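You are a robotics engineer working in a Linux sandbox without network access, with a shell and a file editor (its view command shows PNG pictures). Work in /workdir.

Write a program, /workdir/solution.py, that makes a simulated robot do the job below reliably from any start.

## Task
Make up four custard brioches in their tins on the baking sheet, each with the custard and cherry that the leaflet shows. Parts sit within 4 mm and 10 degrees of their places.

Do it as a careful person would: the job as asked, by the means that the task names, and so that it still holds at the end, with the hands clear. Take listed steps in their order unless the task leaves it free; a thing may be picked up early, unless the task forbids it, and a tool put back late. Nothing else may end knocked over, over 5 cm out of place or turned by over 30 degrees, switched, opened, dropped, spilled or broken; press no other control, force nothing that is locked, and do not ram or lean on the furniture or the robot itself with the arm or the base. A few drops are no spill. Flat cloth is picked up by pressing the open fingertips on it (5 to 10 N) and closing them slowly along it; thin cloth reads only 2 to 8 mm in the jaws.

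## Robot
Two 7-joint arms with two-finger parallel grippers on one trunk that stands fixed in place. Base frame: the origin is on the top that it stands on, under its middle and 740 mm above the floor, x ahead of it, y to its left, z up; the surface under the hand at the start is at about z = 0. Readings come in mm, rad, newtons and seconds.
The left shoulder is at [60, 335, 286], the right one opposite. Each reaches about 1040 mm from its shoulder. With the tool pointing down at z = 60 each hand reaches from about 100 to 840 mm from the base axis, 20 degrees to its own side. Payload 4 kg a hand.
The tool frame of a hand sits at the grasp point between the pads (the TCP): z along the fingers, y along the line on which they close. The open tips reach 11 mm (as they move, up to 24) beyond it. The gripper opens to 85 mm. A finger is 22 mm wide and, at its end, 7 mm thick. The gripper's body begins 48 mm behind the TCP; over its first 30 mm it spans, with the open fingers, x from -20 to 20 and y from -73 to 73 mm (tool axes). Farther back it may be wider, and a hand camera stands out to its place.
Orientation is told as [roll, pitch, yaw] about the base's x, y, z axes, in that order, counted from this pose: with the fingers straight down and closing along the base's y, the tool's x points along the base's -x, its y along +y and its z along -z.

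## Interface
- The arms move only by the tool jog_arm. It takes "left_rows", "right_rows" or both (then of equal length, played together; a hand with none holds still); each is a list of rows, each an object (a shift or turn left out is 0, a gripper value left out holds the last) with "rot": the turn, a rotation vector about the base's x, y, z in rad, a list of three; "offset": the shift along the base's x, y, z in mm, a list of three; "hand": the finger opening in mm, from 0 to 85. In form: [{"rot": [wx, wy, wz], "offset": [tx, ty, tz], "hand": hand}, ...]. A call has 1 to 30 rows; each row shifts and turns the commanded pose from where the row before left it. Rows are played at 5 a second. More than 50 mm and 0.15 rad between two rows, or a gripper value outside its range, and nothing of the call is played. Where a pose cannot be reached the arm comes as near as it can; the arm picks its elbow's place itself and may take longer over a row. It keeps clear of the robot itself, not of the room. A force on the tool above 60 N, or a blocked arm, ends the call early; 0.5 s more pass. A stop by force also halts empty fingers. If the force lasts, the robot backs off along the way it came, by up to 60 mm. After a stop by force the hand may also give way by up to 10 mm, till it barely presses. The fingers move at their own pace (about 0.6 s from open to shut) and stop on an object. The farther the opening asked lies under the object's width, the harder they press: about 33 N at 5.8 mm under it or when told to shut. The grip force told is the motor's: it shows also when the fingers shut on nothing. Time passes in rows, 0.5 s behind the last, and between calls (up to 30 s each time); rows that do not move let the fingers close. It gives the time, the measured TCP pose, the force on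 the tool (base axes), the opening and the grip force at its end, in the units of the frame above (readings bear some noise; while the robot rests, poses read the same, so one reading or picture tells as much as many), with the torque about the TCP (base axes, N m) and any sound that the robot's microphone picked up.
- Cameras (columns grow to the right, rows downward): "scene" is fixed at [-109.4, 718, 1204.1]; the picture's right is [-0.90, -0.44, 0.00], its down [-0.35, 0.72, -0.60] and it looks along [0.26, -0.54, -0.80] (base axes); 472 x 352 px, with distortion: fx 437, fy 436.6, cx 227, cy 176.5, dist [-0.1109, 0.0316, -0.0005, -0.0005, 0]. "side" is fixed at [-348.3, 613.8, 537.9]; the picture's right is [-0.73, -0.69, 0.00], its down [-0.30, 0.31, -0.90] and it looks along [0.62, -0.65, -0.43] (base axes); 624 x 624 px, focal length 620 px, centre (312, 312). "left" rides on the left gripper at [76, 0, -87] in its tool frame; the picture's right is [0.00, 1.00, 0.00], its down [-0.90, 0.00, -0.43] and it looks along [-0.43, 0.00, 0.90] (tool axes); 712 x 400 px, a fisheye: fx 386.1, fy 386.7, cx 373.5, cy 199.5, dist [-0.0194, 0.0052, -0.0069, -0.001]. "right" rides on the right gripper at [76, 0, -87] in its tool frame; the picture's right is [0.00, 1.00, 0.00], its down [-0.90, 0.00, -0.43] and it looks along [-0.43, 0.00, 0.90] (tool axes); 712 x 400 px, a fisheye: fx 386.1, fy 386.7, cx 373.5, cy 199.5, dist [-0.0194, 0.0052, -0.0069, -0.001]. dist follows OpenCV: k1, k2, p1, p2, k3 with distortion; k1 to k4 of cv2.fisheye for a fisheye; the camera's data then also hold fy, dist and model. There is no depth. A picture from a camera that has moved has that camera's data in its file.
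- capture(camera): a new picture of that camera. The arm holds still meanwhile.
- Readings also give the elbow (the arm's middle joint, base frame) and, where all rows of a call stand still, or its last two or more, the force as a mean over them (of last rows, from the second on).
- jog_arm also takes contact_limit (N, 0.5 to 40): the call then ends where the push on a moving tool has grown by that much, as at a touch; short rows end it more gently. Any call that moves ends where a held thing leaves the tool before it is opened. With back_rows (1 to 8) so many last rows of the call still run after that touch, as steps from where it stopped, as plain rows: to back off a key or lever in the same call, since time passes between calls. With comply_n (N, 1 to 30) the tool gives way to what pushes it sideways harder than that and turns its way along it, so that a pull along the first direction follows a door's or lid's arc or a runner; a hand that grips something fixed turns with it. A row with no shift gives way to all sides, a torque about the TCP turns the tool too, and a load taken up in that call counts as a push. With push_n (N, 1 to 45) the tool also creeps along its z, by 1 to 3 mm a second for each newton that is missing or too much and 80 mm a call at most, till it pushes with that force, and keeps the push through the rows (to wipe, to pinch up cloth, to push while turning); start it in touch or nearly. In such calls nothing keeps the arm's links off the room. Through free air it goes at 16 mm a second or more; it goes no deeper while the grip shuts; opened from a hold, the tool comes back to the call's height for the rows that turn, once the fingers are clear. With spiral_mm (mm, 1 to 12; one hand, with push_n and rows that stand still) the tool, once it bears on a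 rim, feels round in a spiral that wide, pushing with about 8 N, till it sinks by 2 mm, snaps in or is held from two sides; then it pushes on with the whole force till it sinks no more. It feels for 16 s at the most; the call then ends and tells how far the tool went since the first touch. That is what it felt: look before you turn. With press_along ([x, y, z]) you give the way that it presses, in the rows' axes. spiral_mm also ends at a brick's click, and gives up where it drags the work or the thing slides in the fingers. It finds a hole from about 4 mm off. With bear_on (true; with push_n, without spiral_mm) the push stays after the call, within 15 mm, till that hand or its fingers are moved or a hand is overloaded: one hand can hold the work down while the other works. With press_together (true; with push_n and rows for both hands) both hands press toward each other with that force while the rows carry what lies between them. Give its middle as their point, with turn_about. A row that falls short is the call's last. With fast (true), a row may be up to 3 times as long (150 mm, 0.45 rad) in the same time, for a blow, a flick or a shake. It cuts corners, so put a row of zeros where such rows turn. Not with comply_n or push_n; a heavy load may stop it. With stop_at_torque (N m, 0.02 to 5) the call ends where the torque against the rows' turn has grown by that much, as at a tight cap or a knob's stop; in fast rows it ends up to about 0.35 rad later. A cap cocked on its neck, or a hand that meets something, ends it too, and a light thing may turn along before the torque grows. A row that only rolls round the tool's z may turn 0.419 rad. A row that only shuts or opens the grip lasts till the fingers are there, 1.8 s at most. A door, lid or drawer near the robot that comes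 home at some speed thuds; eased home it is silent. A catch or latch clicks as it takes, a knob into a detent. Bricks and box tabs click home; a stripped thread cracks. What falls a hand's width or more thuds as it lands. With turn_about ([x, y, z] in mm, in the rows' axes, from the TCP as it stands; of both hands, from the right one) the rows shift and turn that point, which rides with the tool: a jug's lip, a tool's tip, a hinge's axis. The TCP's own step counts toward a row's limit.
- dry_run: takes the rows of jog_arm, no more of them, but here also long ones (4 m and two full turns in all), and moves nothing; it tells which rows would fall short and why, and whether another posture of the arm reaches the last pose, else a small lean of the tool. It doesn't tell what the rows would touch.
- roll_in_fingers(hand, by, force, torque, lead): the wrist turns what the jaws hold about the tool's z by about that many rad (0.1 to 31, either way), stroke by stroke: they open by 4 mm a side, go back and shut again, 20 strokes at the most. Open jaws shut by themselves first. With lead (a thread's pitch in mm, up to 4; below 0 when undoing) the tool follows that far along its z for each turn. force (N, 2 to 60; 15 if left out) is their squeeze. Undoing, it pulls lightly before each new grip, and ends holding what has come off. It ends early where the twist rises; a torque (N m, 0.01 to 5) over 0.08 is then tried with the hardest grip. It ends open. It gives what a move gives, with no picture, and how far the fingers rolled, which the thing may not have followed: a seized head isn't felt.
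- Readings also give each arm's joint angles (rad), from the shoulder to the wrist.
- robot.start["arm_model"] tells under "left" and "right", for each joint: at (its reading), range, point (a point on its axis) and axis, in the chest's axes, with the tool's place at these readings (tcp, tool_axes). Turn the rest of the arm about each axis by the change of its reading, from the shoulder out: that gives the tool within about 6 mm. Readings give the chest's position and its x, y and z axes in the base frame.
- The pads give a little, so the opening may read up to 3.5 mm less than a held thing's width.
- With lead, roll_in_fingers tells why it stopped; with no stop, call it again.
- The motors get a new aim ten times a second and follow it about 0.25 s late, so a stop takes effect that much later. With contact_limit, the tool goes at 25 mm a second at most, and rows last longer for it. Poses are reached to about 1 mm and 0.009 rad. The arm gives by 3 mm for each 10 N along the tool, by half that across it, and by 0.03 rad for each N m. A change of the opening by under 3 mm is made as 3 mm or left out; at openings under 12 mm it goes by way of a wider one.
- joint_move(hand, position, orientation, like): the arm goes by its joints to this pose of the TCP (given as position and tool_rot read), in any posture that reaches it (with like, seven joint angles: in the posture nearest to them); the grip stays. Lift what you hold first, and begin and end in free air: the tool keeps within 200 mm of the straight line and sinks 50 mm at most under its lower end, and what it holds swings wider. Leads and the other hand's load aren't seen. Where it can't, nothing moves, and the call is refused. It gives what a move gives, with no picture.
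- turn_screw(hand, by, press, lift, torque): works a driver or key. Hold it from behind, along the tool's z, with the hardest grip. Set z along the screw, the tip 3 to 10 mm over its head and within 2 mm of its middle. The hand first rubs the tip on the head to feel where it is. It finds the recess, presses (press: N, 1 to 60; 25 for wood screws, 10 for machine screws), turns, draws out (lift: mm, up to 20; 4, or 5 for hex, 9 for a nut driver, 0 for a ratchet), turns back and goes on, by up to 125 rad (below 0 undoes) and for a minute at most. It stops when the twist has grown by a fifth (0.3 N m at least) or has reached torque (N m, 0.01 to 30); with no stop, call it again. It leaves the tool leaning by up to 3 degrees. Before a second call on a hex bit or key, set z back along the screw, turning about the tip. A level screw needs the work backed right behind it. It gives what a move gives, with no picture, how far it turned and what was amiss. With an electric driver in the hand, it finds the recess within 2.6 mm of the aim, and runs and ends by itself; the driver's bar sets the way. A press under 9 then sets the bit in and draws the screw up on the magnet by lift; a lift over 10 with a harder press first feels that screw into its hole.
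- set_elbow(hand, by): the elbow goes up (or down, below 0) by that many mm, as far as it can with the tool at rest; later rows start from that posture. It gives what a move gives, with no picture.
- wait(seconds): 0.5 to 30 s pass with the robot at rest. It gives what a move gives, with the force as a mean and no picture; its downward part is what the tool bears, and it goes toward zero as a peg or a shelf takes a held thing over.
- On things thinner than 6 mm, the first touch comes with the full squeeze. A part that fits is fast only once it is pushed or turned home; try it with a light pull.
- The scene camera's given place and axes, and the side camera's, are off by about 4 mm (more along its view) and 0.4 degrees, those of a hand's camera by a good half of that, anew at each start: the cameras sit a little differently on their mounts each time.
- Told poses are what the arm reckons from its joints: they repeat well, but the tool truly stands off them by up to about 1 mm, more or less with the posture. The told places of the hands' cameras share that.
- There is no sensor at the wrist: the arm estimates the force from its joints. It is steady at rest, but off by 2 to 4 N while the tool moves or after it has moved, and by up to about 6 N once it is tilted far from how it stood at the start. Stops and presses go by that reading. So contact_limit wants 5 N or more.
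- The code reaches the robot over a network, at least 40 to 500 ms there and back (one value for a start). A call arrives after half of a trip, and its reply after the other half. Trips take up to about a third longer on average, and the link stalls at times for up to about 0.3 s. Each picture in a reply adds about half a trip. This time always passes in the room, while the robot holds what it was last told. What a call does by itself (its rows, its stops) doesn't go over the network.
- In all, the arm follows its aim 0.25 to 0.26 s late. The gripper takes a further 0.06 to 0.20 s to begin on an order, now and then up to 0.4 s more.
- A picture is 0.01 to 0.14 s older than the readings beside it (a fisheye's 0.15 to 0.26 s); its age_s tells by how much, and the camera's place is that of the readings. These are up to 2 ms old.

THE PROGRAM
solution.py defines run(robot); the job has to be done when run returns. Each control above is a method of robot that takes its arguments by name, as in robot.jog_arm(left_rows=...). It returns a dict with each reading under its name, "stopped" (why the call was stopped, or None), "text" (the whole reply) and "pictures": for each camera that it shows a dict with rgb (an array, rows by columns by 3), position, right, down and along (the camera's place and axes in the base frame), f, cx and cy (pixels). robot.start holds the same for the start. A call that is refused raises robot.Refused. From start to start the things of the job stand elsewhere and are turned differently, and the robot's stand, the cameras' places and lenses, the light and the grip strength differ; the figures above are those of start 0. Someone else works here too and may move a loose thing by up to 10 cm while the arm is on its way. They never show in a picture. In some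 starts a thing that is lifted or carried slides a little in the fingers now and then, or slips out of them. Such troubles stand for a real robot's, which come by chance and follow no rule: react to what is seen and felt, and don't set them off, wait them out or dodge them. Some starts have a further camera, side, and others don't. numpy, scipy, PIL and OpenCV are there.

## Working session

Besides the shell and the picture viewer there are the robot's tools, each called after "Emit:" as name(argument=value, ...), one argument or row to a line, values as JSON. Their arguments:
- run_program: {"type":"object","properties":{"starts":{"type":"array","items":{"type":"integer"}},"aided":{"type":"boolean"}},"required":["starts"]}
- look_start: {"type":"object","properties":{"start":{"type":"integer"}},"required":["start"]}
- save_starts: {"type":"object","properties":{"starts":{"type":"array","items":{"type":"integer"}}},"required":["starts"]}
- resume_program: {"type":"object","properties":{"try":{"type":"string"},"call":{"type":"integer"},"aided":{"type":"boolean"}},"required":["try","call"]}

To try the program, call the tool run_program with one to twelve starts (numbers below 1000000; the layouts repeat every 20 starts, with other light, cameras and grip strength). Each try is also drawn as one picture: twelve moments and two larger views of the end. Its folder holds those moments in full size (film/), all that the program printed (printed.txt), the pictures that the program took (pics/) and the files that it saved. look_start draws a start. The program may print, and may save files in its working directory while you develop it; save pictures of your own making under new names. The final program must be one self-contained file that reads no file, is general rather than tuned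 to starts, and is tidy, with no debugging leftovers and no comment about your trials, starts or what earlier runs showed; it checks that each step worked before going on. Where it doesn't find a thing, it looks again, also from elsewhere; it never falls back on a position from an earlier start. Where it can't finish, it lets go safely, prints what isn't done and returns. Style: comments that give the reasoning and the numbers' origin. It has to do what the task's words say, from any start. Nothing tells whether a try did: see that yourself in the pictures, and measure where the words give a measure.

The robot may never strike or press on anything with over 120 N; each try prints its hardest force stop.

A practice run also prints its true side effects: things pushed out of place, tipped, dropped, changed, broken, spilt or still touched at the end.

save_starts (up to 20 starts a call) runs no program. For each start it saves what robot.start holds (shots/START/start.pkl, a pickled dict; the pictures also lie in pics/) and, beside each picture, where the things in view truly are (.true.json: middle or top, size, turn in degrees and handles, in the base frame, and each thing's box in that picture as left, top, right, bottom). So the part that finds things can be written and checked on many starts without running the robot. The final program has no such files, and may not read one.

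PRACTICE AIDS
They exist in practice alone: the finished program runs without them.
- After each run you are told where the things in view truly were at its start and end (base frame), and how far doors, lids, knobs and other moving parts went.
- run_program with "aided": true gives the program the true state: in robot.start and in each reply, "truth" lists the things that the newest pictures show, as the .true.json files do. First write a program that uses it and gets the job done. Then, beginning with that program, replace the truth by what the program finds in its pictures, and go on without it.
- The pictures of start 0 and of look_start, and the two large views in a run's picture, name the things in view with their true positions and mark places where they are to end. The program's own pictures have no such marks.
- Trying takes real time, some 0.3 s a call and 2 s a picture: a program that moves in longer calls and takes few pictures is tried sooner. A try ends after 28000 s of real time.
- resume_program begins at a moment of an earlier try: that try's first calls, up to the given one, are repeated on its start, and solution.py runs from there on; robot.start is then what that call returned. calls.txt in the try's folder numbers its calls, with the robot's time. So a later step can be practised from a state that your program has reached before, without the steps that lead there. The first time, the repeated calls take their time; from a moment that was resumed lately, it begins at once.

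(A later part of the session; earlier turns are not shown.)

```bash
cd /workdir && wc -l src/*.py && cat build.sh
```

```text
    56 src/a_head.py
   360 src/b_view.py
   158 src/c_parts.py
   455 src/d_scene.py
   200 src/e_arm.py
   201 src/f_plan.py
   365 src/g_job.py
    66 src/x_base.py
    34 src/x_data.py
    39 src/x_grip.py
    39 src/x_grip10.py
    26 src/x_grip2.py
    40 src/x_grip3.py
    43 src/x_grip4.py
    35 src/x_grip5.py
    43 src/x_grip6.py
    36 src/x_grip7.py
    46 src/x_grip8.py
    48 src/x_grip9.py
    30 src/x_log.py
    18 src/x_survey.py
    57 src/x_trace.py
  2395 total
#!/bin/bash
# build.sh dev|final
cd /workdir
if [ "$1" = final ]; then cat src/[a-w]_*.py > solution.py; else cat src/[a-w]_*.py src/x_log.py src/x_trace.py $2 > solution.py; fi
python3 -m py_compile solution.py && wc -l solution.py
```

```bash
cd /workdir && cat src/a_head.py src/b_view.py src/c_parts.py
```

```text
"""Make up four custard brioches on the ringed baking sheet, in the leaflet's order.

The hand cameras survey the board and fit a solid of revolution to every part. Each part is looked
at again from close by, stood up first if it has tipped over, gripped just under its width, measured
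in the fingers, set into its seat and checked there. Units are mm, rad and N, in the base frame.
"""
import heapq
import itertools
from dataclasses import dataclass, replace
from functools import lru_cache

import cv2
import numpy as np
from scipy.spatial.transform import Rotation

UP = np.array([0.0, 0.0, 1.0])
DOWN_AXES = np.diag([-1.0, 1.0, -1.0])  # the tool's axes at roll = pitch = yaw = 0


def unit(v):
    return v / (np.linalg.norm(v, axis=-1, keepdims=True) + 1e-12)


def turn(rotvec):
    return Rotation.from_rotvec(rotvec).as_matrix()


def level(angle):
    """The level unit vector with this heading."""
    return np.array([np.cos(angle), np.sin(angle), 0.0])


def wrap(angle):
    return (angle + np.pi) % (2 * np.pi) - np.pi


def heading_of(v):
    return np.arctan2(v[1], v[0])


def frame_about(axis):
    """Some right-handed frame (as columns) whose z is this axis."""
    x = unit(np.cross([0.0, 1.0, 0.0] if abs(axis[1]) < 0.9 else [1.0, 0.0, 0.0], axis))
    return np.column_stack([x, np.cross(axis, x), axis])


def circle(radius, z, count):
    a = np.arange(count) * 2 * np.pi / count
    return np.column_stack([radius * np.cos(a), radius * np.sin(a), np.full(count, float(z))])


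def ramp(x, zero, one):
    """0 at `zero`, 1 at `one`, straight between: a soft threshold in either direction."""
    return np.clip((x - zero) / (one - zero), 0.0, 1.0)


# ---------------------------------------------------------------------------------------- the hand

CAMERA_AT = np.array([76.0, 0.0, -87.0])  # the hand camera in the tool frame, as specified
CAMERA_ALONG = unit(np.array([-0.43, 0.0, 0.90]))


def tip_reach(opening):
    """How far the tips stand beyond the TCP. They swing on 57 mm links: 24 shut, 11 wide open."""
    return 24.2 - 57.15 + np.sqrt(57.15 ** 2 - (opening / 2 - 5.3) ** 2)


def finger_blocks(opening):
    """Pad, finger back, knuckle and links of both fingers, each as the corners of a convex block.

    The pad is the specified 22 x 7 mm; the rest is traced from the hand camera's view of it.
    """
    y, z = opening / 2, tip_reach(opening)
    sections = [
        (11.0, [(y, z), (y + 7, z), (y + 7, z - 38), (y, z - 38)]),
        (7.0, [(y + 7, z - 4), (y + 12, z - 12), (y + 14, z - 38), (y + 7, z - 38)]),
        (19.5, [(y + 2, z - 43), (y + 7, z - 38), (y + 13, z - 42), (22, -66), (5, -66)]),
        (14.0, [(y + 7, z - 38), (y + 27, z - 42), (y + 32, z - 49), (56, -70), (38, -70)]),
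    ]
    return [np.array([(sx * half, sy * a, b) for a, b in outline for sx in (-1, 1)])
            for half, outline in sections for sy in (-1, 1)]


@lru_cache(None)
def hand_cloud(opening):
    """Points all over the hand in the tool frame, and the extra room that each of them is given.

    The blocks behind the fingers are traced from side views and so are known less well.
    """
    def box(x, y, z):
        return np.array(list(itertools.product(x, y, z)), float)

    camera = CAMERA_AT + box((-14, 14), (-14, 14), (-28, 1)) @ turn([0, np.arcsin(CAMERA_ALONG[0]), 0]).T
    blocks = [(block, 0.0 if k < 4 else 1.5) for k, block in enumerate(finger_blocks(opening))]
    blocks += [(block, 5.0) for block in (
        box((-20, 20), (-70, 70), (-98, -55)),  # the body with its links
        box((-62, 40), (-25, 25), (-130, -85)),  # its base with the plug
        np.vstack([circle(47, -110, 8), circle(47, -330, 8)]),  # the wrist
        box((30, 82), (-45, 45), (-165, -140)),  # the wrist's own sensor bar
        camera)]
    points, extra = [], []
    for block, margin in blocks:
        cell = 4.0 + 2 * margin
        filled = np.vstack([np.linspace(a, b, int(np.linalg.norm(a - b) / cell) + 2)
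                            for a, b in itertools.combinations(block, 2)])
        filled = np.vstack([block, filled[np.unique(np.round(filled / cell), axis=0, return_index=True)[1]]])
        points.append(filled), extra.append(np.full(len(filled), margin))
    return np.vstack(points), np.concatenate(extra)


# ---------------------------------------------------------------------------------------- pictures

@dataclass
class Lens:
    """What sets one hand camera apart from its told data."""
    mount: np.ndarray  # a shift and a turn, in the tool's axes
    cast: np.ndarray  # its log R/G and log G/B for grey things


class View:
    """A hand camera's picture: its geometry, its colours and the edges in it."""

    def __init__(self, picture, tool_at, tool_axes, opening, lens):
        self.picture, self.opening = picture, opening
        self.tool_at, self.tool_axes = tool_at, tool_axes
        self.rgb = cv2.GaussianBlur(picture["rgb"].astype(np.float32), (0, 0), 0.8)
        self.correct(lens)

    def correct(self, lens):
        p = self.picture
        self.eye = p["position"] + self.tool_axes @ lens.mount[:3]
        self.axes = np.array([p["right"], p["down"], p["along"]]) @ turn(self.tool_axes @ lens.mount[3:]).T
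        hidden = np.zeros(p["rgb"].shape[:2], np.uint8)
        for block in finger_blocks(self.opening):
            hull = cv2.convexHull(self.project(self.tool_at + block @ self.tool_axes.T).round().astype(np.int32))
            cv2.fillConvexPoly(hidden, hull, 1)
        self.clear = cv2.dilate(hidden, np.ones((7, 7), np.uint8)) == 0
        self._balance(lens.cast)
        self._maps = {}

    def ratios(self):
        """Log R/G, log G/B and log brightness: shade changes only the last."""
        log = np.log(cv2.GaussianBlur(self.rgb, (0, 0), 0.75) + 6)
        return log[..., 0] - log[..., 1], log[..., 1] - log[..., 2], log.mean(axis=2)

    def _balance(self, cast):
        """Brightness, hue and tint, with the board as the reference.

        The board is the commonest warm colour in every view. Against the grey table its ratios are
        R/G = e^0.27 and G/B = e^0.28, which takes out each picture's exposure and local light.
        """
        red, yellow, light = self.ratios()
        red, yellow = red - float(cast[0]), yellow - float(cast[1])
        wood = self.clear & (red > 0.15) & (red < 0.5) & (yellow > 0.1) & (yellow < 0.5)
        if wood.sum() > 8000:
            red, yellow = red - np.median(red[wood]) + 0.27, yellow - np.median(yellow[wood]) + 0.28
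            self.light = light - np.median(light[wood])
        else:
            self.light = light - np.median(light[self.clear]) + 0.2  # the grey top is that much lighter
        self.hue = np.degrees(np.arctan2(yellow, red))
        self.tint = np.hypot(red, yellow)

    def likeness(self, colour):
        """How much each pixel looks like this colour, from 0 to 1.

        Measured hue and tint: red 1 deg, 1.1; chocolate 30, 0.33; wood 47, 0.39; dough 66, 0.3;
        vanilla 75, 0.75; green 130, 0.9; metal and table top under 0.1. The limits lie midway.
        """
        if colour not in self._maps:
            h, t, light = self.hue, self.tint, self.light
            # The cameras saturate at about 230, first in red: pale things in the sun go lemon, then white.
            glare = ramp(self.rgb.max(axis=2), 200, 220) * np.maximum(ramp(abs(h - 100), 45, 33), ramp(t, 0.14, 0.08) / 2)
            rules = {
                "red": lambda: ramp(abs(h), 24, 14) * ramp(t, 0.35, 0.6),
                "green": lambda: ramp(h, 92, 108) * ramp(t, 0.2, 0.4),
                "vanilla": lambda: np.maximum(ramp(abs(h - 78), 19, 12) * ramp(t, 0.45, 0.6), glare * ramp(t, 0.2, 0.35)),
                "dough": lambda: np.maximum(ramp(abs(h - 70), 17, 11) * ramp(t, 0.11, 0.19), glare) * ramp(t, 0.62, 0.5),
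                # Its glossy sides mirror the wood's hue, but stay darker than any shadow on it.
                "chocolate": lambda: np.maximum(ramp(abs(h - 20), 23, 16) * ramp(t, 0.7, 0.55) * ramp(light, 0.25, 0.0),
                                                ramp(abs(h - 38), 22, 16) * ramp(light, -0.6, -0.9)) * ramp(t, 0.09, 0.17),
                "wood": lambda: ramp(abs(h - 46), 13, 8) * ramp(t, 0.15, 0.25) * ramp(t, 0.65, 0.55),
                "black": lambda: ramp(t, 0.27, 0.17) * ramp(light, -0.2, -0.5),
                "silver": lambda: ramp(t, 0.24, 0.12) * ramp(light, -0.6, -0.3),
                "grey": lambda: ramp(t, 0.24, 0.12),
            }
            self._maps[colour] = rules[colour]().astype(np.float32)
        return self._maps[colour]

    def glints(self):
        """How uneven the brightness is around each pixel, from 0 (like the table) to 1."""
        if "glints" not in self._maps:
            uneven = cv2.GaussianBlur(abs(self.light - cv2.GaussianBlur(self.light, (0, 0), 4)), (0, 0), 4)
            self._maps["glints"] = ramp(uneven, 0.015, 0.05).astype(np.float32)
        return self._maps["glints"]

    def _directions(self, blur):
        """Each pixel's edge direction as a doubled angle's cosine and sine, fading with the contrast."""
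        if blur not in self._maps:
            log = np.log(self.rgb + 12)
            channels = np.dstack([log.mean(axis=2), 2 * (log[..., :2] - log[..., 1:])])
            du, dv = (cv2.Sobel(channels, -1, *order, scale=0.25) for order in ((1, 0), (0, 1)))
            uu, vv, uv = ((a * b).sum(axis=2) for a, b in ((du, du), (dv, dv), (du, dv)))
            doubled = np.dstack([uu - vv, 2 * uv]) / (uu + vv + 0.08 ** 2)[..., None]
            self._maps[blur] = cv2.GaussianBlur(doubled * self.clear[..., None], (0, 0), blur)
        return self._maps[blur]

    def agreement(self, edges, shifts):
        """For each shift of a model, how many of its edge points then lie along edges of the picture."""
        start = self.project(edges.points)
        across = self.project(edges.points + edges.normals) - start
        middle = edges.points.mean(axis=0)
        pixels = start + (self.project(middle + shifts) - self.project(middle))[:, None]
        angle = 2 * np.arctan2(across[:, 1], across[:, 0])
        doubled = self.sample(self._directions(int(np.ceil(np.median(np.linalg.norm(across, axis=1)) / 1.5))), pixels)
        total = doubled[..., 0] @ np.cos(angle) + doubled[..., 1] @ np.sin(angle)
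        if edges.colour:
            inside, outside = (self.sample(self.likeness(edges.colour), pixels + k * across) for k in (-2, 2))
            total += 0.5 * (inside - outside) @ edges.outer
        return total

    def project(self, points):
        """Pixels of these points (OpenCV's fisheye model)."""
        p = self.picture
        q = (points - self.eye) @ self.axes.T
        off = np.hypot(q[..., 0], q[..., 1]) + 1e-9
        angle = np.minimum(np.arctan2(off, q[..., 2]), 1.35)  # the lens model folds back past this
        k, a2 = p["dist"], angle * angle
        scale = angle * (1 + a2 * (k[0] + a2 * (k[1] + a2 * (k[2] + a2 * k[3])))) / off
        return np.stack([p["f"] * scale * q[..., 0] + p["cx"], p["fy"] * scale * q[..., 1] + p["cy"]], axis=-1)

    def ray(self, pixel):
        p = self.picture
        lens = np.array([[p["f"], 0, p["cx"]], [0, p["fy"], p["cy"]], [0, 0, 1.0]])
        flat = cv2.fisheye.undistortPoints(np.array([[pixel]], float), lens, np.array(p["dist"], float))
        return unit(np.append(flat[0, 0], 1.0) @ self.axes)

    def sees(self, pixels, past_fingers=True):
        """Which pixels lie well inside the picture and, if asked, clear of the fingers."""
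        rows, cols = self.clear.shape
        u, v = pixels[..., 0], pixels[..., 1]
        inside = (u > 10) & (u < cols - 11) & (v > 4) & (v < rows - 5)
        if not past_fingers:
            return inside
        return inside & self.clear[np.clip(v, 0, rows - 1).astype(int), np.clip(u, 0, cols - 1).astype(int)]

    @staticmethod
    def sample(image, pixels):
        pixels = np.asarray(pixels if pixels.ndim == 3 else pixels[None], np.float32)
        return cv2.remap(image, pixels, None, cv2.INTER_LINEAR, borderMode=cv2.BORDER_REPLICATE)

    def find_edges(self, edges, reach):
        """Search across each model edge for the picture's edge.

        Returns the offsets along the normals (mm), each find's strength (0 to 1) and mm per pixel.
        """
        start = self.project(edges.points)
        across = self.project(edges.points + edges.normals) - start
        grain = 1 / np.linalg.norm(across, axis=1)
        half = int(np.clip(np.ceil(reach / np.median(grain)), 3, 30))
        steps = np.arange(-half - 3, half + 4, dtype=float)
        pixels = start[:, None] + steps[:, None] * unit(across)[:, None]
        rgb = self.sample(self.rgb, pixels)
        step = (rgb[:, 4:-2] - rgb[:, 2:-4]) / (rgb.mean(axis=(1, 2))[:, None, None] + 12)
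        lighter = step.mean(axis=2)
        # Colour steps count double: shadows and wood grain change little but the brightness.
        contrast = np.sqrt(lighter ** 2 + 4 * (step[..., 0] - step[..., 1]) ** 2
                           + 4 * (step[..., 1] - step[..., 2]) ** 2)
        peak = np.zeros_like(contrast, bool)
        peak[:, 1:-1] = (contrast[:, 1:-1] >= contrast[:, :-2]) & (contrast[:, 1:-1] > contrast[:, 2:])
        strength = peak * contrast ** 2 / (contrast ** 2 + edges.faint ** 2)
        strength *= np.where(edges.lighter[:, None] * lighter < 0, 0.1, 1.0)
        if edges.colour:
            like = self.sample(self.likeness(edges.colour), pixels)
            light = self.sample(self.light, pixels)
            # Its colour has to end here, unless what follows is its far darker mirror image or shadow.
            fits = like[:, :-6] * (1 - like[:, 6:] * ramp(abs(light[:, :-6] - light[:, 6:]), 0.45, 0.2))
            strength *= np.where(edges.outer[:, None], 0.2 + 0.8 * fits, 1.0)
        offsets = steps[3:-3] * grain[:, None]
        best = np.argmax(strength * np.exp(-0.5 * (offsets / np.maximum(reach, 2 * grain[:, None])) ** 2), axis=1)
        line, best = np.arange(len(best)), np.clip(best, 1, 2 * half - 1)
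        a, b, c = (contrast[line, best + k] for k in (-1, 0, 1))
        between = np.clip(0.5 * (a - c) / np.minimum(a - 2 * b + c, -1e-6), -0.5, 0.5)
        return offsets[line, best] + between * grain, strength[line, best], grain


@dataclass
class Edges:
    """Points on a model's visible edges, with normals square to the line of sight."""
    points: np.ndarray
    normals: np.ndarray
    outer: np.ndarray  # on the silhouette, so that the thing's colour ends there
    lighter: np.ndarray  # +1 or -1 where the picture has to get lighter or darker along the normal
    colour: str = ""
    faint: float = 0.1  # the contrast that counts half; about three times the cameras' grain

    def only(self, keep):
        return Edges(self.points[keep], self.normals[keep], self.outer[keep], self.lighter[keep],
                     self.colour, self.faint)


def silhouette(cloud, eye, count):
    """Evenly spread points and outward normals on the outline of a convex cloud, seen from `eye`."""
    sight = cloud - eye
    flat = sight @ frame_about(unit(sight.mean(axis=0)))
    flat = flat[:, :2] / np.maximum(flat[:, 2:], 1.0)
    ring = cv2.convexHull(flat.astype(np.float32), returnPoints=False)[:, 0]
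    ring = np.append(ring, ring[0])
    run = np.append(0, np.cumsum(np.linalg.norm(np.diff(flat[ring], axis=0), axis=1)))
    at = (np.arange(count) + 0.5) * run[-1] / count
    side = np.searchsorted(run, at) - 1
    a, b = cloud[ring[side]], cloud[ring[side + 1]]
    points = a + (b - a) * ((at - run[side]) / (run[side + 1] - run[side]))[:, None]
    normals = unit(np.cross(b - a, points - eye))
    return points, normals * np.sign(np.sum(normals * (points - cloud.mean(axis=0)), axis=1))[:, None]


def across_sight(points, tangents, outward, eye):
    """Normals of a drawn edge: square to it and to the line of sight, on the `outward` side."""
    normals = unit(np.cross(tangents, points - eye))
    return normals * np.where(np.sum(normals * outward, axis=1) < 0, -1, 1)[:, None]


def fit_edges(edges_of, centre, axes, views, priors, reaches):
    """Shift and turn a rigid model until its edges lie on those in the views.

    `edges_of(centre, axes, view)` gives the visible edges; `priors(centre, axes)` gives what else is
    known, as rows (six slopes, wanted change, tolerance). `reaches` are the shrinking search widths.
    Returns the centre, the axes and, for each view, the edge length seen and the share of it found.
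    """
    for reach in reaches:
        slopes, offsets, weights, grains, owner = [], [], [], [], []
        for k, view in enumerate(views):
            edges = edges_of(centre, axes, view)
            if len(edges.points) >= 8:
                offset, strength, grain = view.find_edges(edges, reach)
                slopes.append(np.hstack([edges.normals, np.cross(edges.points - centre, edges.normals)]))
                offsets.append(offset), weights.append(strength), grains.append(grain)
                owner.append(np.full(len(offset), k))
        if not slopes:
            return centre, axes, np.zeros(len(views)), np.zeros(len(views))
        slope, offset, strength, grain, owner = map(np.concatenate, (slopes, offsets, weights, grains, owner))
        known = np.array([[*row, want] / np.float64(tolerance) for row, want, tolerance in priors(centre, axes)])
        noise = 0.35 + 0.8 * grain  # flutes and lumps, plus most of a pixel
        move = np.zeros(6)
        for _ in range(4):
            miss = (offset - slope @ move) / np.maximum(noise, reach / 3)
            weight = strength / (1 + miss ** 2) ** 2 / noise ** 2 / 3  # neighbours err alike in threes
            normal = slope.T @ (slope * weight[:, None]) + known[:, :6].T @ known[:, :6]
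            move = np.linalg.solve(normal + np.diag([1e-3] * 3 + [2.0] * 3),
                                   slope.T @ (weight * offset) + known[:, :6].T @ known[:, 6])
        centre, axes = centre + move[:3], turn(move[3:]) @ axes
    found = strength * np.exp(-0.5 * ((offset - slope @ move) / noise) ** 2)
    seen = np.bincount(owner, minlength=len(views)).astype(float)
    return centre, axes, seen, np.bincount(owner, found, len(views)) / np.maximum(seen, 1)


def keep_shift(direction, change, tolerance):
    return [*direction, 0, 0, 0], change, tolerance


def keep_turn(direction, change, tolerance):
    return [0, 0, 0, *direction], change, tolerance


def pad_edges(centre, axes, view):
    """The edges of both pads: the light strip on their near side and their dark far outline."""
    y, z = view.opening / 2, tip_reach(view.opening)
    lines = [  # from, to, outward, and whether the picture gets lighter that way
        ((11, y + 1.3, z - 34), (11, y + 1.3, z - 6), (0, 1, 0), 1),
        ((11, y + 6.5, z - 34), (11, y + 6.5, z - 14), (0, 1, 0), -1),
        ((11, y + 2.3, z - 36.7), (11, y + 5.5, z - 36.7), (0, 0, 1), 1),
        ((-11, y, z - 33), (-11, y, z - 7), (-1, 0, 0), 1),
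        ((-6, y, z), (6, y, z), (0, 0, 1), 1),
    ]
    rows = []
    for a, b, outward, lighter in lines:
        for mirror in (np.array([1, 1, 1]), np.array([1, -1, 1])):
            rows += [[*p * mirror, *np.subtract(b, a) * mirror, *outward * mirror, lighter]
                     for p in np.linspace(a, b, 8)]
    rows = np.array(rows, float)
    points = centre + rows[:, :3] @ axes.T
    normals = across_sight(points, rows[:, 3:6] @ axes.T, rows[:, 6:9] @ axes.T, view.eye)
    edges = Edges(points, normals, np.zeros(len(rows), bool), rows[:, 9], faint=0.15)
    return edges.only(view.sees(view.project(points), past_fingers=False))


def find_mount(view):
    """The correction to a hand camera's told place, from where it sees its own open fingers.

    The told place is off by about 2.5 mm and 0.25 degrees. Tying the camera to the pads removes
    that error just where it matters, at the grasp point. Returns the correction and its score.
    """
    at, axes = view.tool_at, view.tool_axes

    def priors(centre, turned):
        twist = Rotation.from_matrix(turned @ axes.T).as_rotvec()
        return [keep_turn(e, -twist @ e, 0.004) for e in np.eye(3)]

    guesses = [at + a * view.axes[0] + b * view.axes[1] for a in (-5, 0, 5) for b in (-5, 0, 5)]
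    fits = [fit_edges(pad_edges, g, axes, [view], priors, (4, 3, 2, 1, 1)) for g in guesses]
    centre, turned, _, found = max(fits, key=lambda f: f[3][0])
    # The pads seem moved by this much; in truth the camera has moved the opposite way.
    back = axes @ turned.T
    eye = at + back @ (view.eye - centre)
    return np.append(axes.T @ (eye - view.eye), axes.T @ Rotation.from_matrix(back).as_rotvec()), found[0]


def calibrate(views):
    """A camera's Lens, from its views of the whole table with the fingers open."""
    mounts, scores = map(np.array, zip(*(find_mount(view) for view in views)))
    # Table and sheet are the coolest large surfaces and fill well over a third of these views.
    ratios = np.vstack([np.dstack(view.ratios()[:2])[view.clear][::7] for view in views])
    warmth = ratios.sum(axis=1)
    low, high = np.percentile(warmth, (5, 35))
    return Lens(np.median(mounts[scores > 0.85 * scores.max()], axis=0),
                np.median(ratios[(warmth > low) & (warmth < high)], axis=0))


# ------------------------------------------------------------------------------------------- parts

def corner_gap(out, past):
    """The distance to a solid, from those to its side and to its end; below zero inside it."""
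    return np.where((out > 0) & (past > 0), np.hypot(out, past), np.maximum(out, past))


@dataclass(eq=False)
class Kind:
    """A sort of part: a solid of revolution about its middle, traced from close-up pictures."""
    name: str
    outline: list  # (radius, height) from the foot to the top
    lip: tuple  # (radius, height) of the edge of its hollow
    lying: float  # its tilt when it lies on its side
    seated: float  # the height of its middle over the sheet's floor in the finished brioche
    girth: float  # the height at which flat jaws meet it
    bite: float  # how far past that the fingertips go; its seat leaves room for no more
    squeeze: float  # the opening to ask for when gripping it
    firm: float  # the grip force that carries it, with half as much again to spare
    rights: float  # let go at up to this tilt it rocks upright: well under half its toppling angle

    def __post_init__(self):
        self.radii, self.heights = np.array(self.outline, float).T
        self.radius, self.half = self.radii.max(), self.heights[-1]
        self.cloud = np.vstack([circle(r, z, 32) for r, z in self.outline])

    def depth(self, axis):
        """How far its lowest point lies under its middle when its axis points this way."""
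        return np.max(self.radii * np.hypot(axis[0], axis[1]) - self.heights * axis[2])


# Jaws that are held up a millimetre or so short of their aim press with 20 N, which spoils soft food.
# So for those parts the opening asked is less than that under their width; it grips with about 1 N.
TIN = Kind("tin", [(17.5, -12.5), (28.4, 12.5)], (28.2, 12.5),
           lying=1.13, seated=12.5, girth=12.0, bite=9.0, squeeze=53.0, firm=5.0, rights=0.4)
DOUGH = Kind("dough ball", [(12.5, -20), (17.6, -12), (22, -3), (24.4, 6), (24.1, 11), (21.6, 17), (18.5, 20)],
             (15.3, 19.0), lying=1.1, seated=22.0, girth=7.5, bite=4.0, squeeze=47.2, firm=0.5, rights=0.2)
CUSTARD = Kind("custard", [(11.6, -11), (12.4, -9.5), (12.7, 6), (10.8, 11)], (9.0, 11.0),
               lying=np.pi / 2, seated=41.5, girth=4.0, bite=3.5, squeeze=24.9, firm=0.35, rights=0.35)
CHERRY = Kind("cherry", [(9.3 * np.sin(a), -8.5 * np.cos(a)) for a in np.linspace(0.2, np.pi - 0.2, 9)],
              (0.0, 8.5), lying=0.0, seated=55.5, girth=0.0, bite=3.5, squeeze=18.0, firm=0.35, rights=0.0)
KINDS = {"silver": TIN, "black": TIN, "dough": DOUGH, "vanilla": CUSTARD, "chocolate": CUSTARD,
         "red": CHERRY, "green": CHERRY}


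@dataclass(eq=False)
class Part:
    colour: str
    centre: np.ndarray
    axis: np.ndarray  # toward its hollow
    score: float = 0.0  # the share of its edges that the pictures bear out

    def __str__(self):
        return self.kind.name if self.kind is DOUGH else f"{self.colour} {self.kind.name}"

    @property
    def kind(self):
        return KINDS[self.colour]

    @property
    def tilt(self):
        return np.arccos(np.clip(self.axis[2], -1, 1))

    @property
    def stands(self):
        """Upright enough to be set into its seat as it is, with the wrist making up the rest."""
        return self.tilt < 0.26 or self.kind is CHERRY

    def moved(self, centre, axis):
        return Part(self.colour, np.array(centre, float), np.array(axis, float), self.score)

    def in_frame(self, at, axes):
        return self.moved((self.centre - at) @ axes, self.axis @ axes)

    def out_of_frame(self, at, axes):
        return self.moved(at + axes @ self.centre, axes @ self.axis)

    def take_over(self, other):
        self.centre, self.axis, self.score = other.centre, other.axis, other.score

    def cloud(self):
        return self.centre + self.kind.cloud @ frame_about(self.axis).T

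    def gap(self, points):
        """About how far these points are from it; below zero inside it or its hollow."""
        q = points - self.centre
        z = q @ self.axis
        off_axis = np.sqrt(np.maximum(np.sum(q * q, axis=-1) - z * z, 0))
        return corner_gap(off_axis - np.interp(z, self.kind.heights, self.kind.radii), abs(z) - self.kind.half)

    def through_lip(self, points, eye):
        """Which lines of sight pass through the opening of its hollow."""
        radius, height = self.kind.lip
        middle, sight = self.centre + height * self.axis, eye - points
        share = (middle - points) @ self.axis / np.maximum(sight @ self.axis, 1e-6)
        return np.linalg.norm(points + share[:, None] * sight - middle, axis=1) < radius - 1

    def hides(self, points, eye):
        sight = unit(eye - points)
        nearest = np.sum((self.centre - points) * sight, axis=1)
        along = np.maximum(nearest[:, None] + np.linspace(-1, 1, 15) * self.kind.radius, 1.5)
        blocked = self.gap(points[:, None] + along[..., None] * sight[:, None]).min(axis=1) < 1.0
        return blocked & ~((self.gap(points) < 1.0) & self.through_lip(points, eye))

    def edges(self, view):
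        """Its silhouette and, where they show, the lip of its hollow and the edge of a tin's floor."""
        kind, eye, axes = self.kind, view.eye, frame_about(self.axis)
        size = kind.radius * view.picture["f"] / np.linalg.norm(self.centre - eye)
        count = int(np.clip(2 * size, 20, 60))  # a point every three pixels
        points, normals = silhouette(self.cloud(), eye, count)
        groups = [(points, normals, True, 0)]
        rings = {TIN: [(*kind.lip, 0), (kind.radii[0], 1 - kind.half, 0)], DOUGH: [(*kind.lip, 1)]}.get(kind, [])
        if unit(eye - self.centre - kind.lip[1] * self.axis) @ self.axis > 0.25:
            for radius, height, lighter in rings:
                outward = circle(1.0, 0.0, 2 * count // 3) @ axes.T
                ring = self.centre + radius * outward + height * self.axis
                keep = np.min(np.sum((points[None] - ring[:, None]) * normals, axis=2), axis=1) > 2.0
                if height < 0:
                    keep &= self.through_lip(ring, eye)
                across = across_sight(ring, np.cross(self.axis, outward), outward, eye)
                groups.append((ring[keep], across[keep], False, lighter))
        points, normals = (np.vstack([g[k] for g in groups]) for k in (0, 1))
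        outer, lighter = (np.concatenate([np.full(len(g[0]), g[k]) for g in groups]) for k in (2, 3))
        # Silver mirrors its surroundings, so it has no colour to go by; chocolate is near the wood's.
        return Edges(points, normals, outer, lighter, "" if self.colour == "silver" else self.colour,
                     faint=0.06 if self.colour in ("silver", "chocolate") else 0.1)

    def fill(self, edges, view):
        """How well points just inside its outline have its colour. Silver may mirror anything but black."""
        wall = np.vstack([self.centre + share * (edges.points[edges.outer] - self.centre) for share in (0.7, 0.85)])
        if not len(wall):
            return []
        like = view.sample(view.likeness("black" if self.colour == "silver" else self.colour), view.project(wall))[0]
        return 1 - like if self.colour == "silver" else like

    def dimple(self, view):
        """How much lighter a custard's upper face is at its near rim than inside.

        Little light gets into the dimple, which makes this 1.15 or more; the flat foot gives 1 or
        less. Red less blue is used, as that leaves the white highlights out.
        """
        top = self.centre + self.kind.half * UP
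        toward = np.arctan2(*(view.eye - top)[1::-1])

        def shade(radii, spread):
            points = [top + r * level(toward + a) for r in radii for a in np.linspace(-spread, spread, 15)]
            rgb = view.sample(view.rgb, view.project(np.array(points)))[0]
            return max(np.median(rgb[:, 0] - rgb[:, 2]), 1.0)

        return shade((9.5, 10.3, 11.1), 1.2) / shade((3, 4.5, 6, 7), 1.6)

    def tell_ends(self, views):
        """A custard on end has nearly the same outline either way up, so go by its dimple."""
        if self.kind is CUSTARD and abs(self.axis[2]) > 0.97 and views:
            hollow_up = np.median([self.dimple(view) for view in views]) > 1.07
            self.axis = self.axis * (1 if hollow_up == (self.axis[2] > 0) else -1)
```

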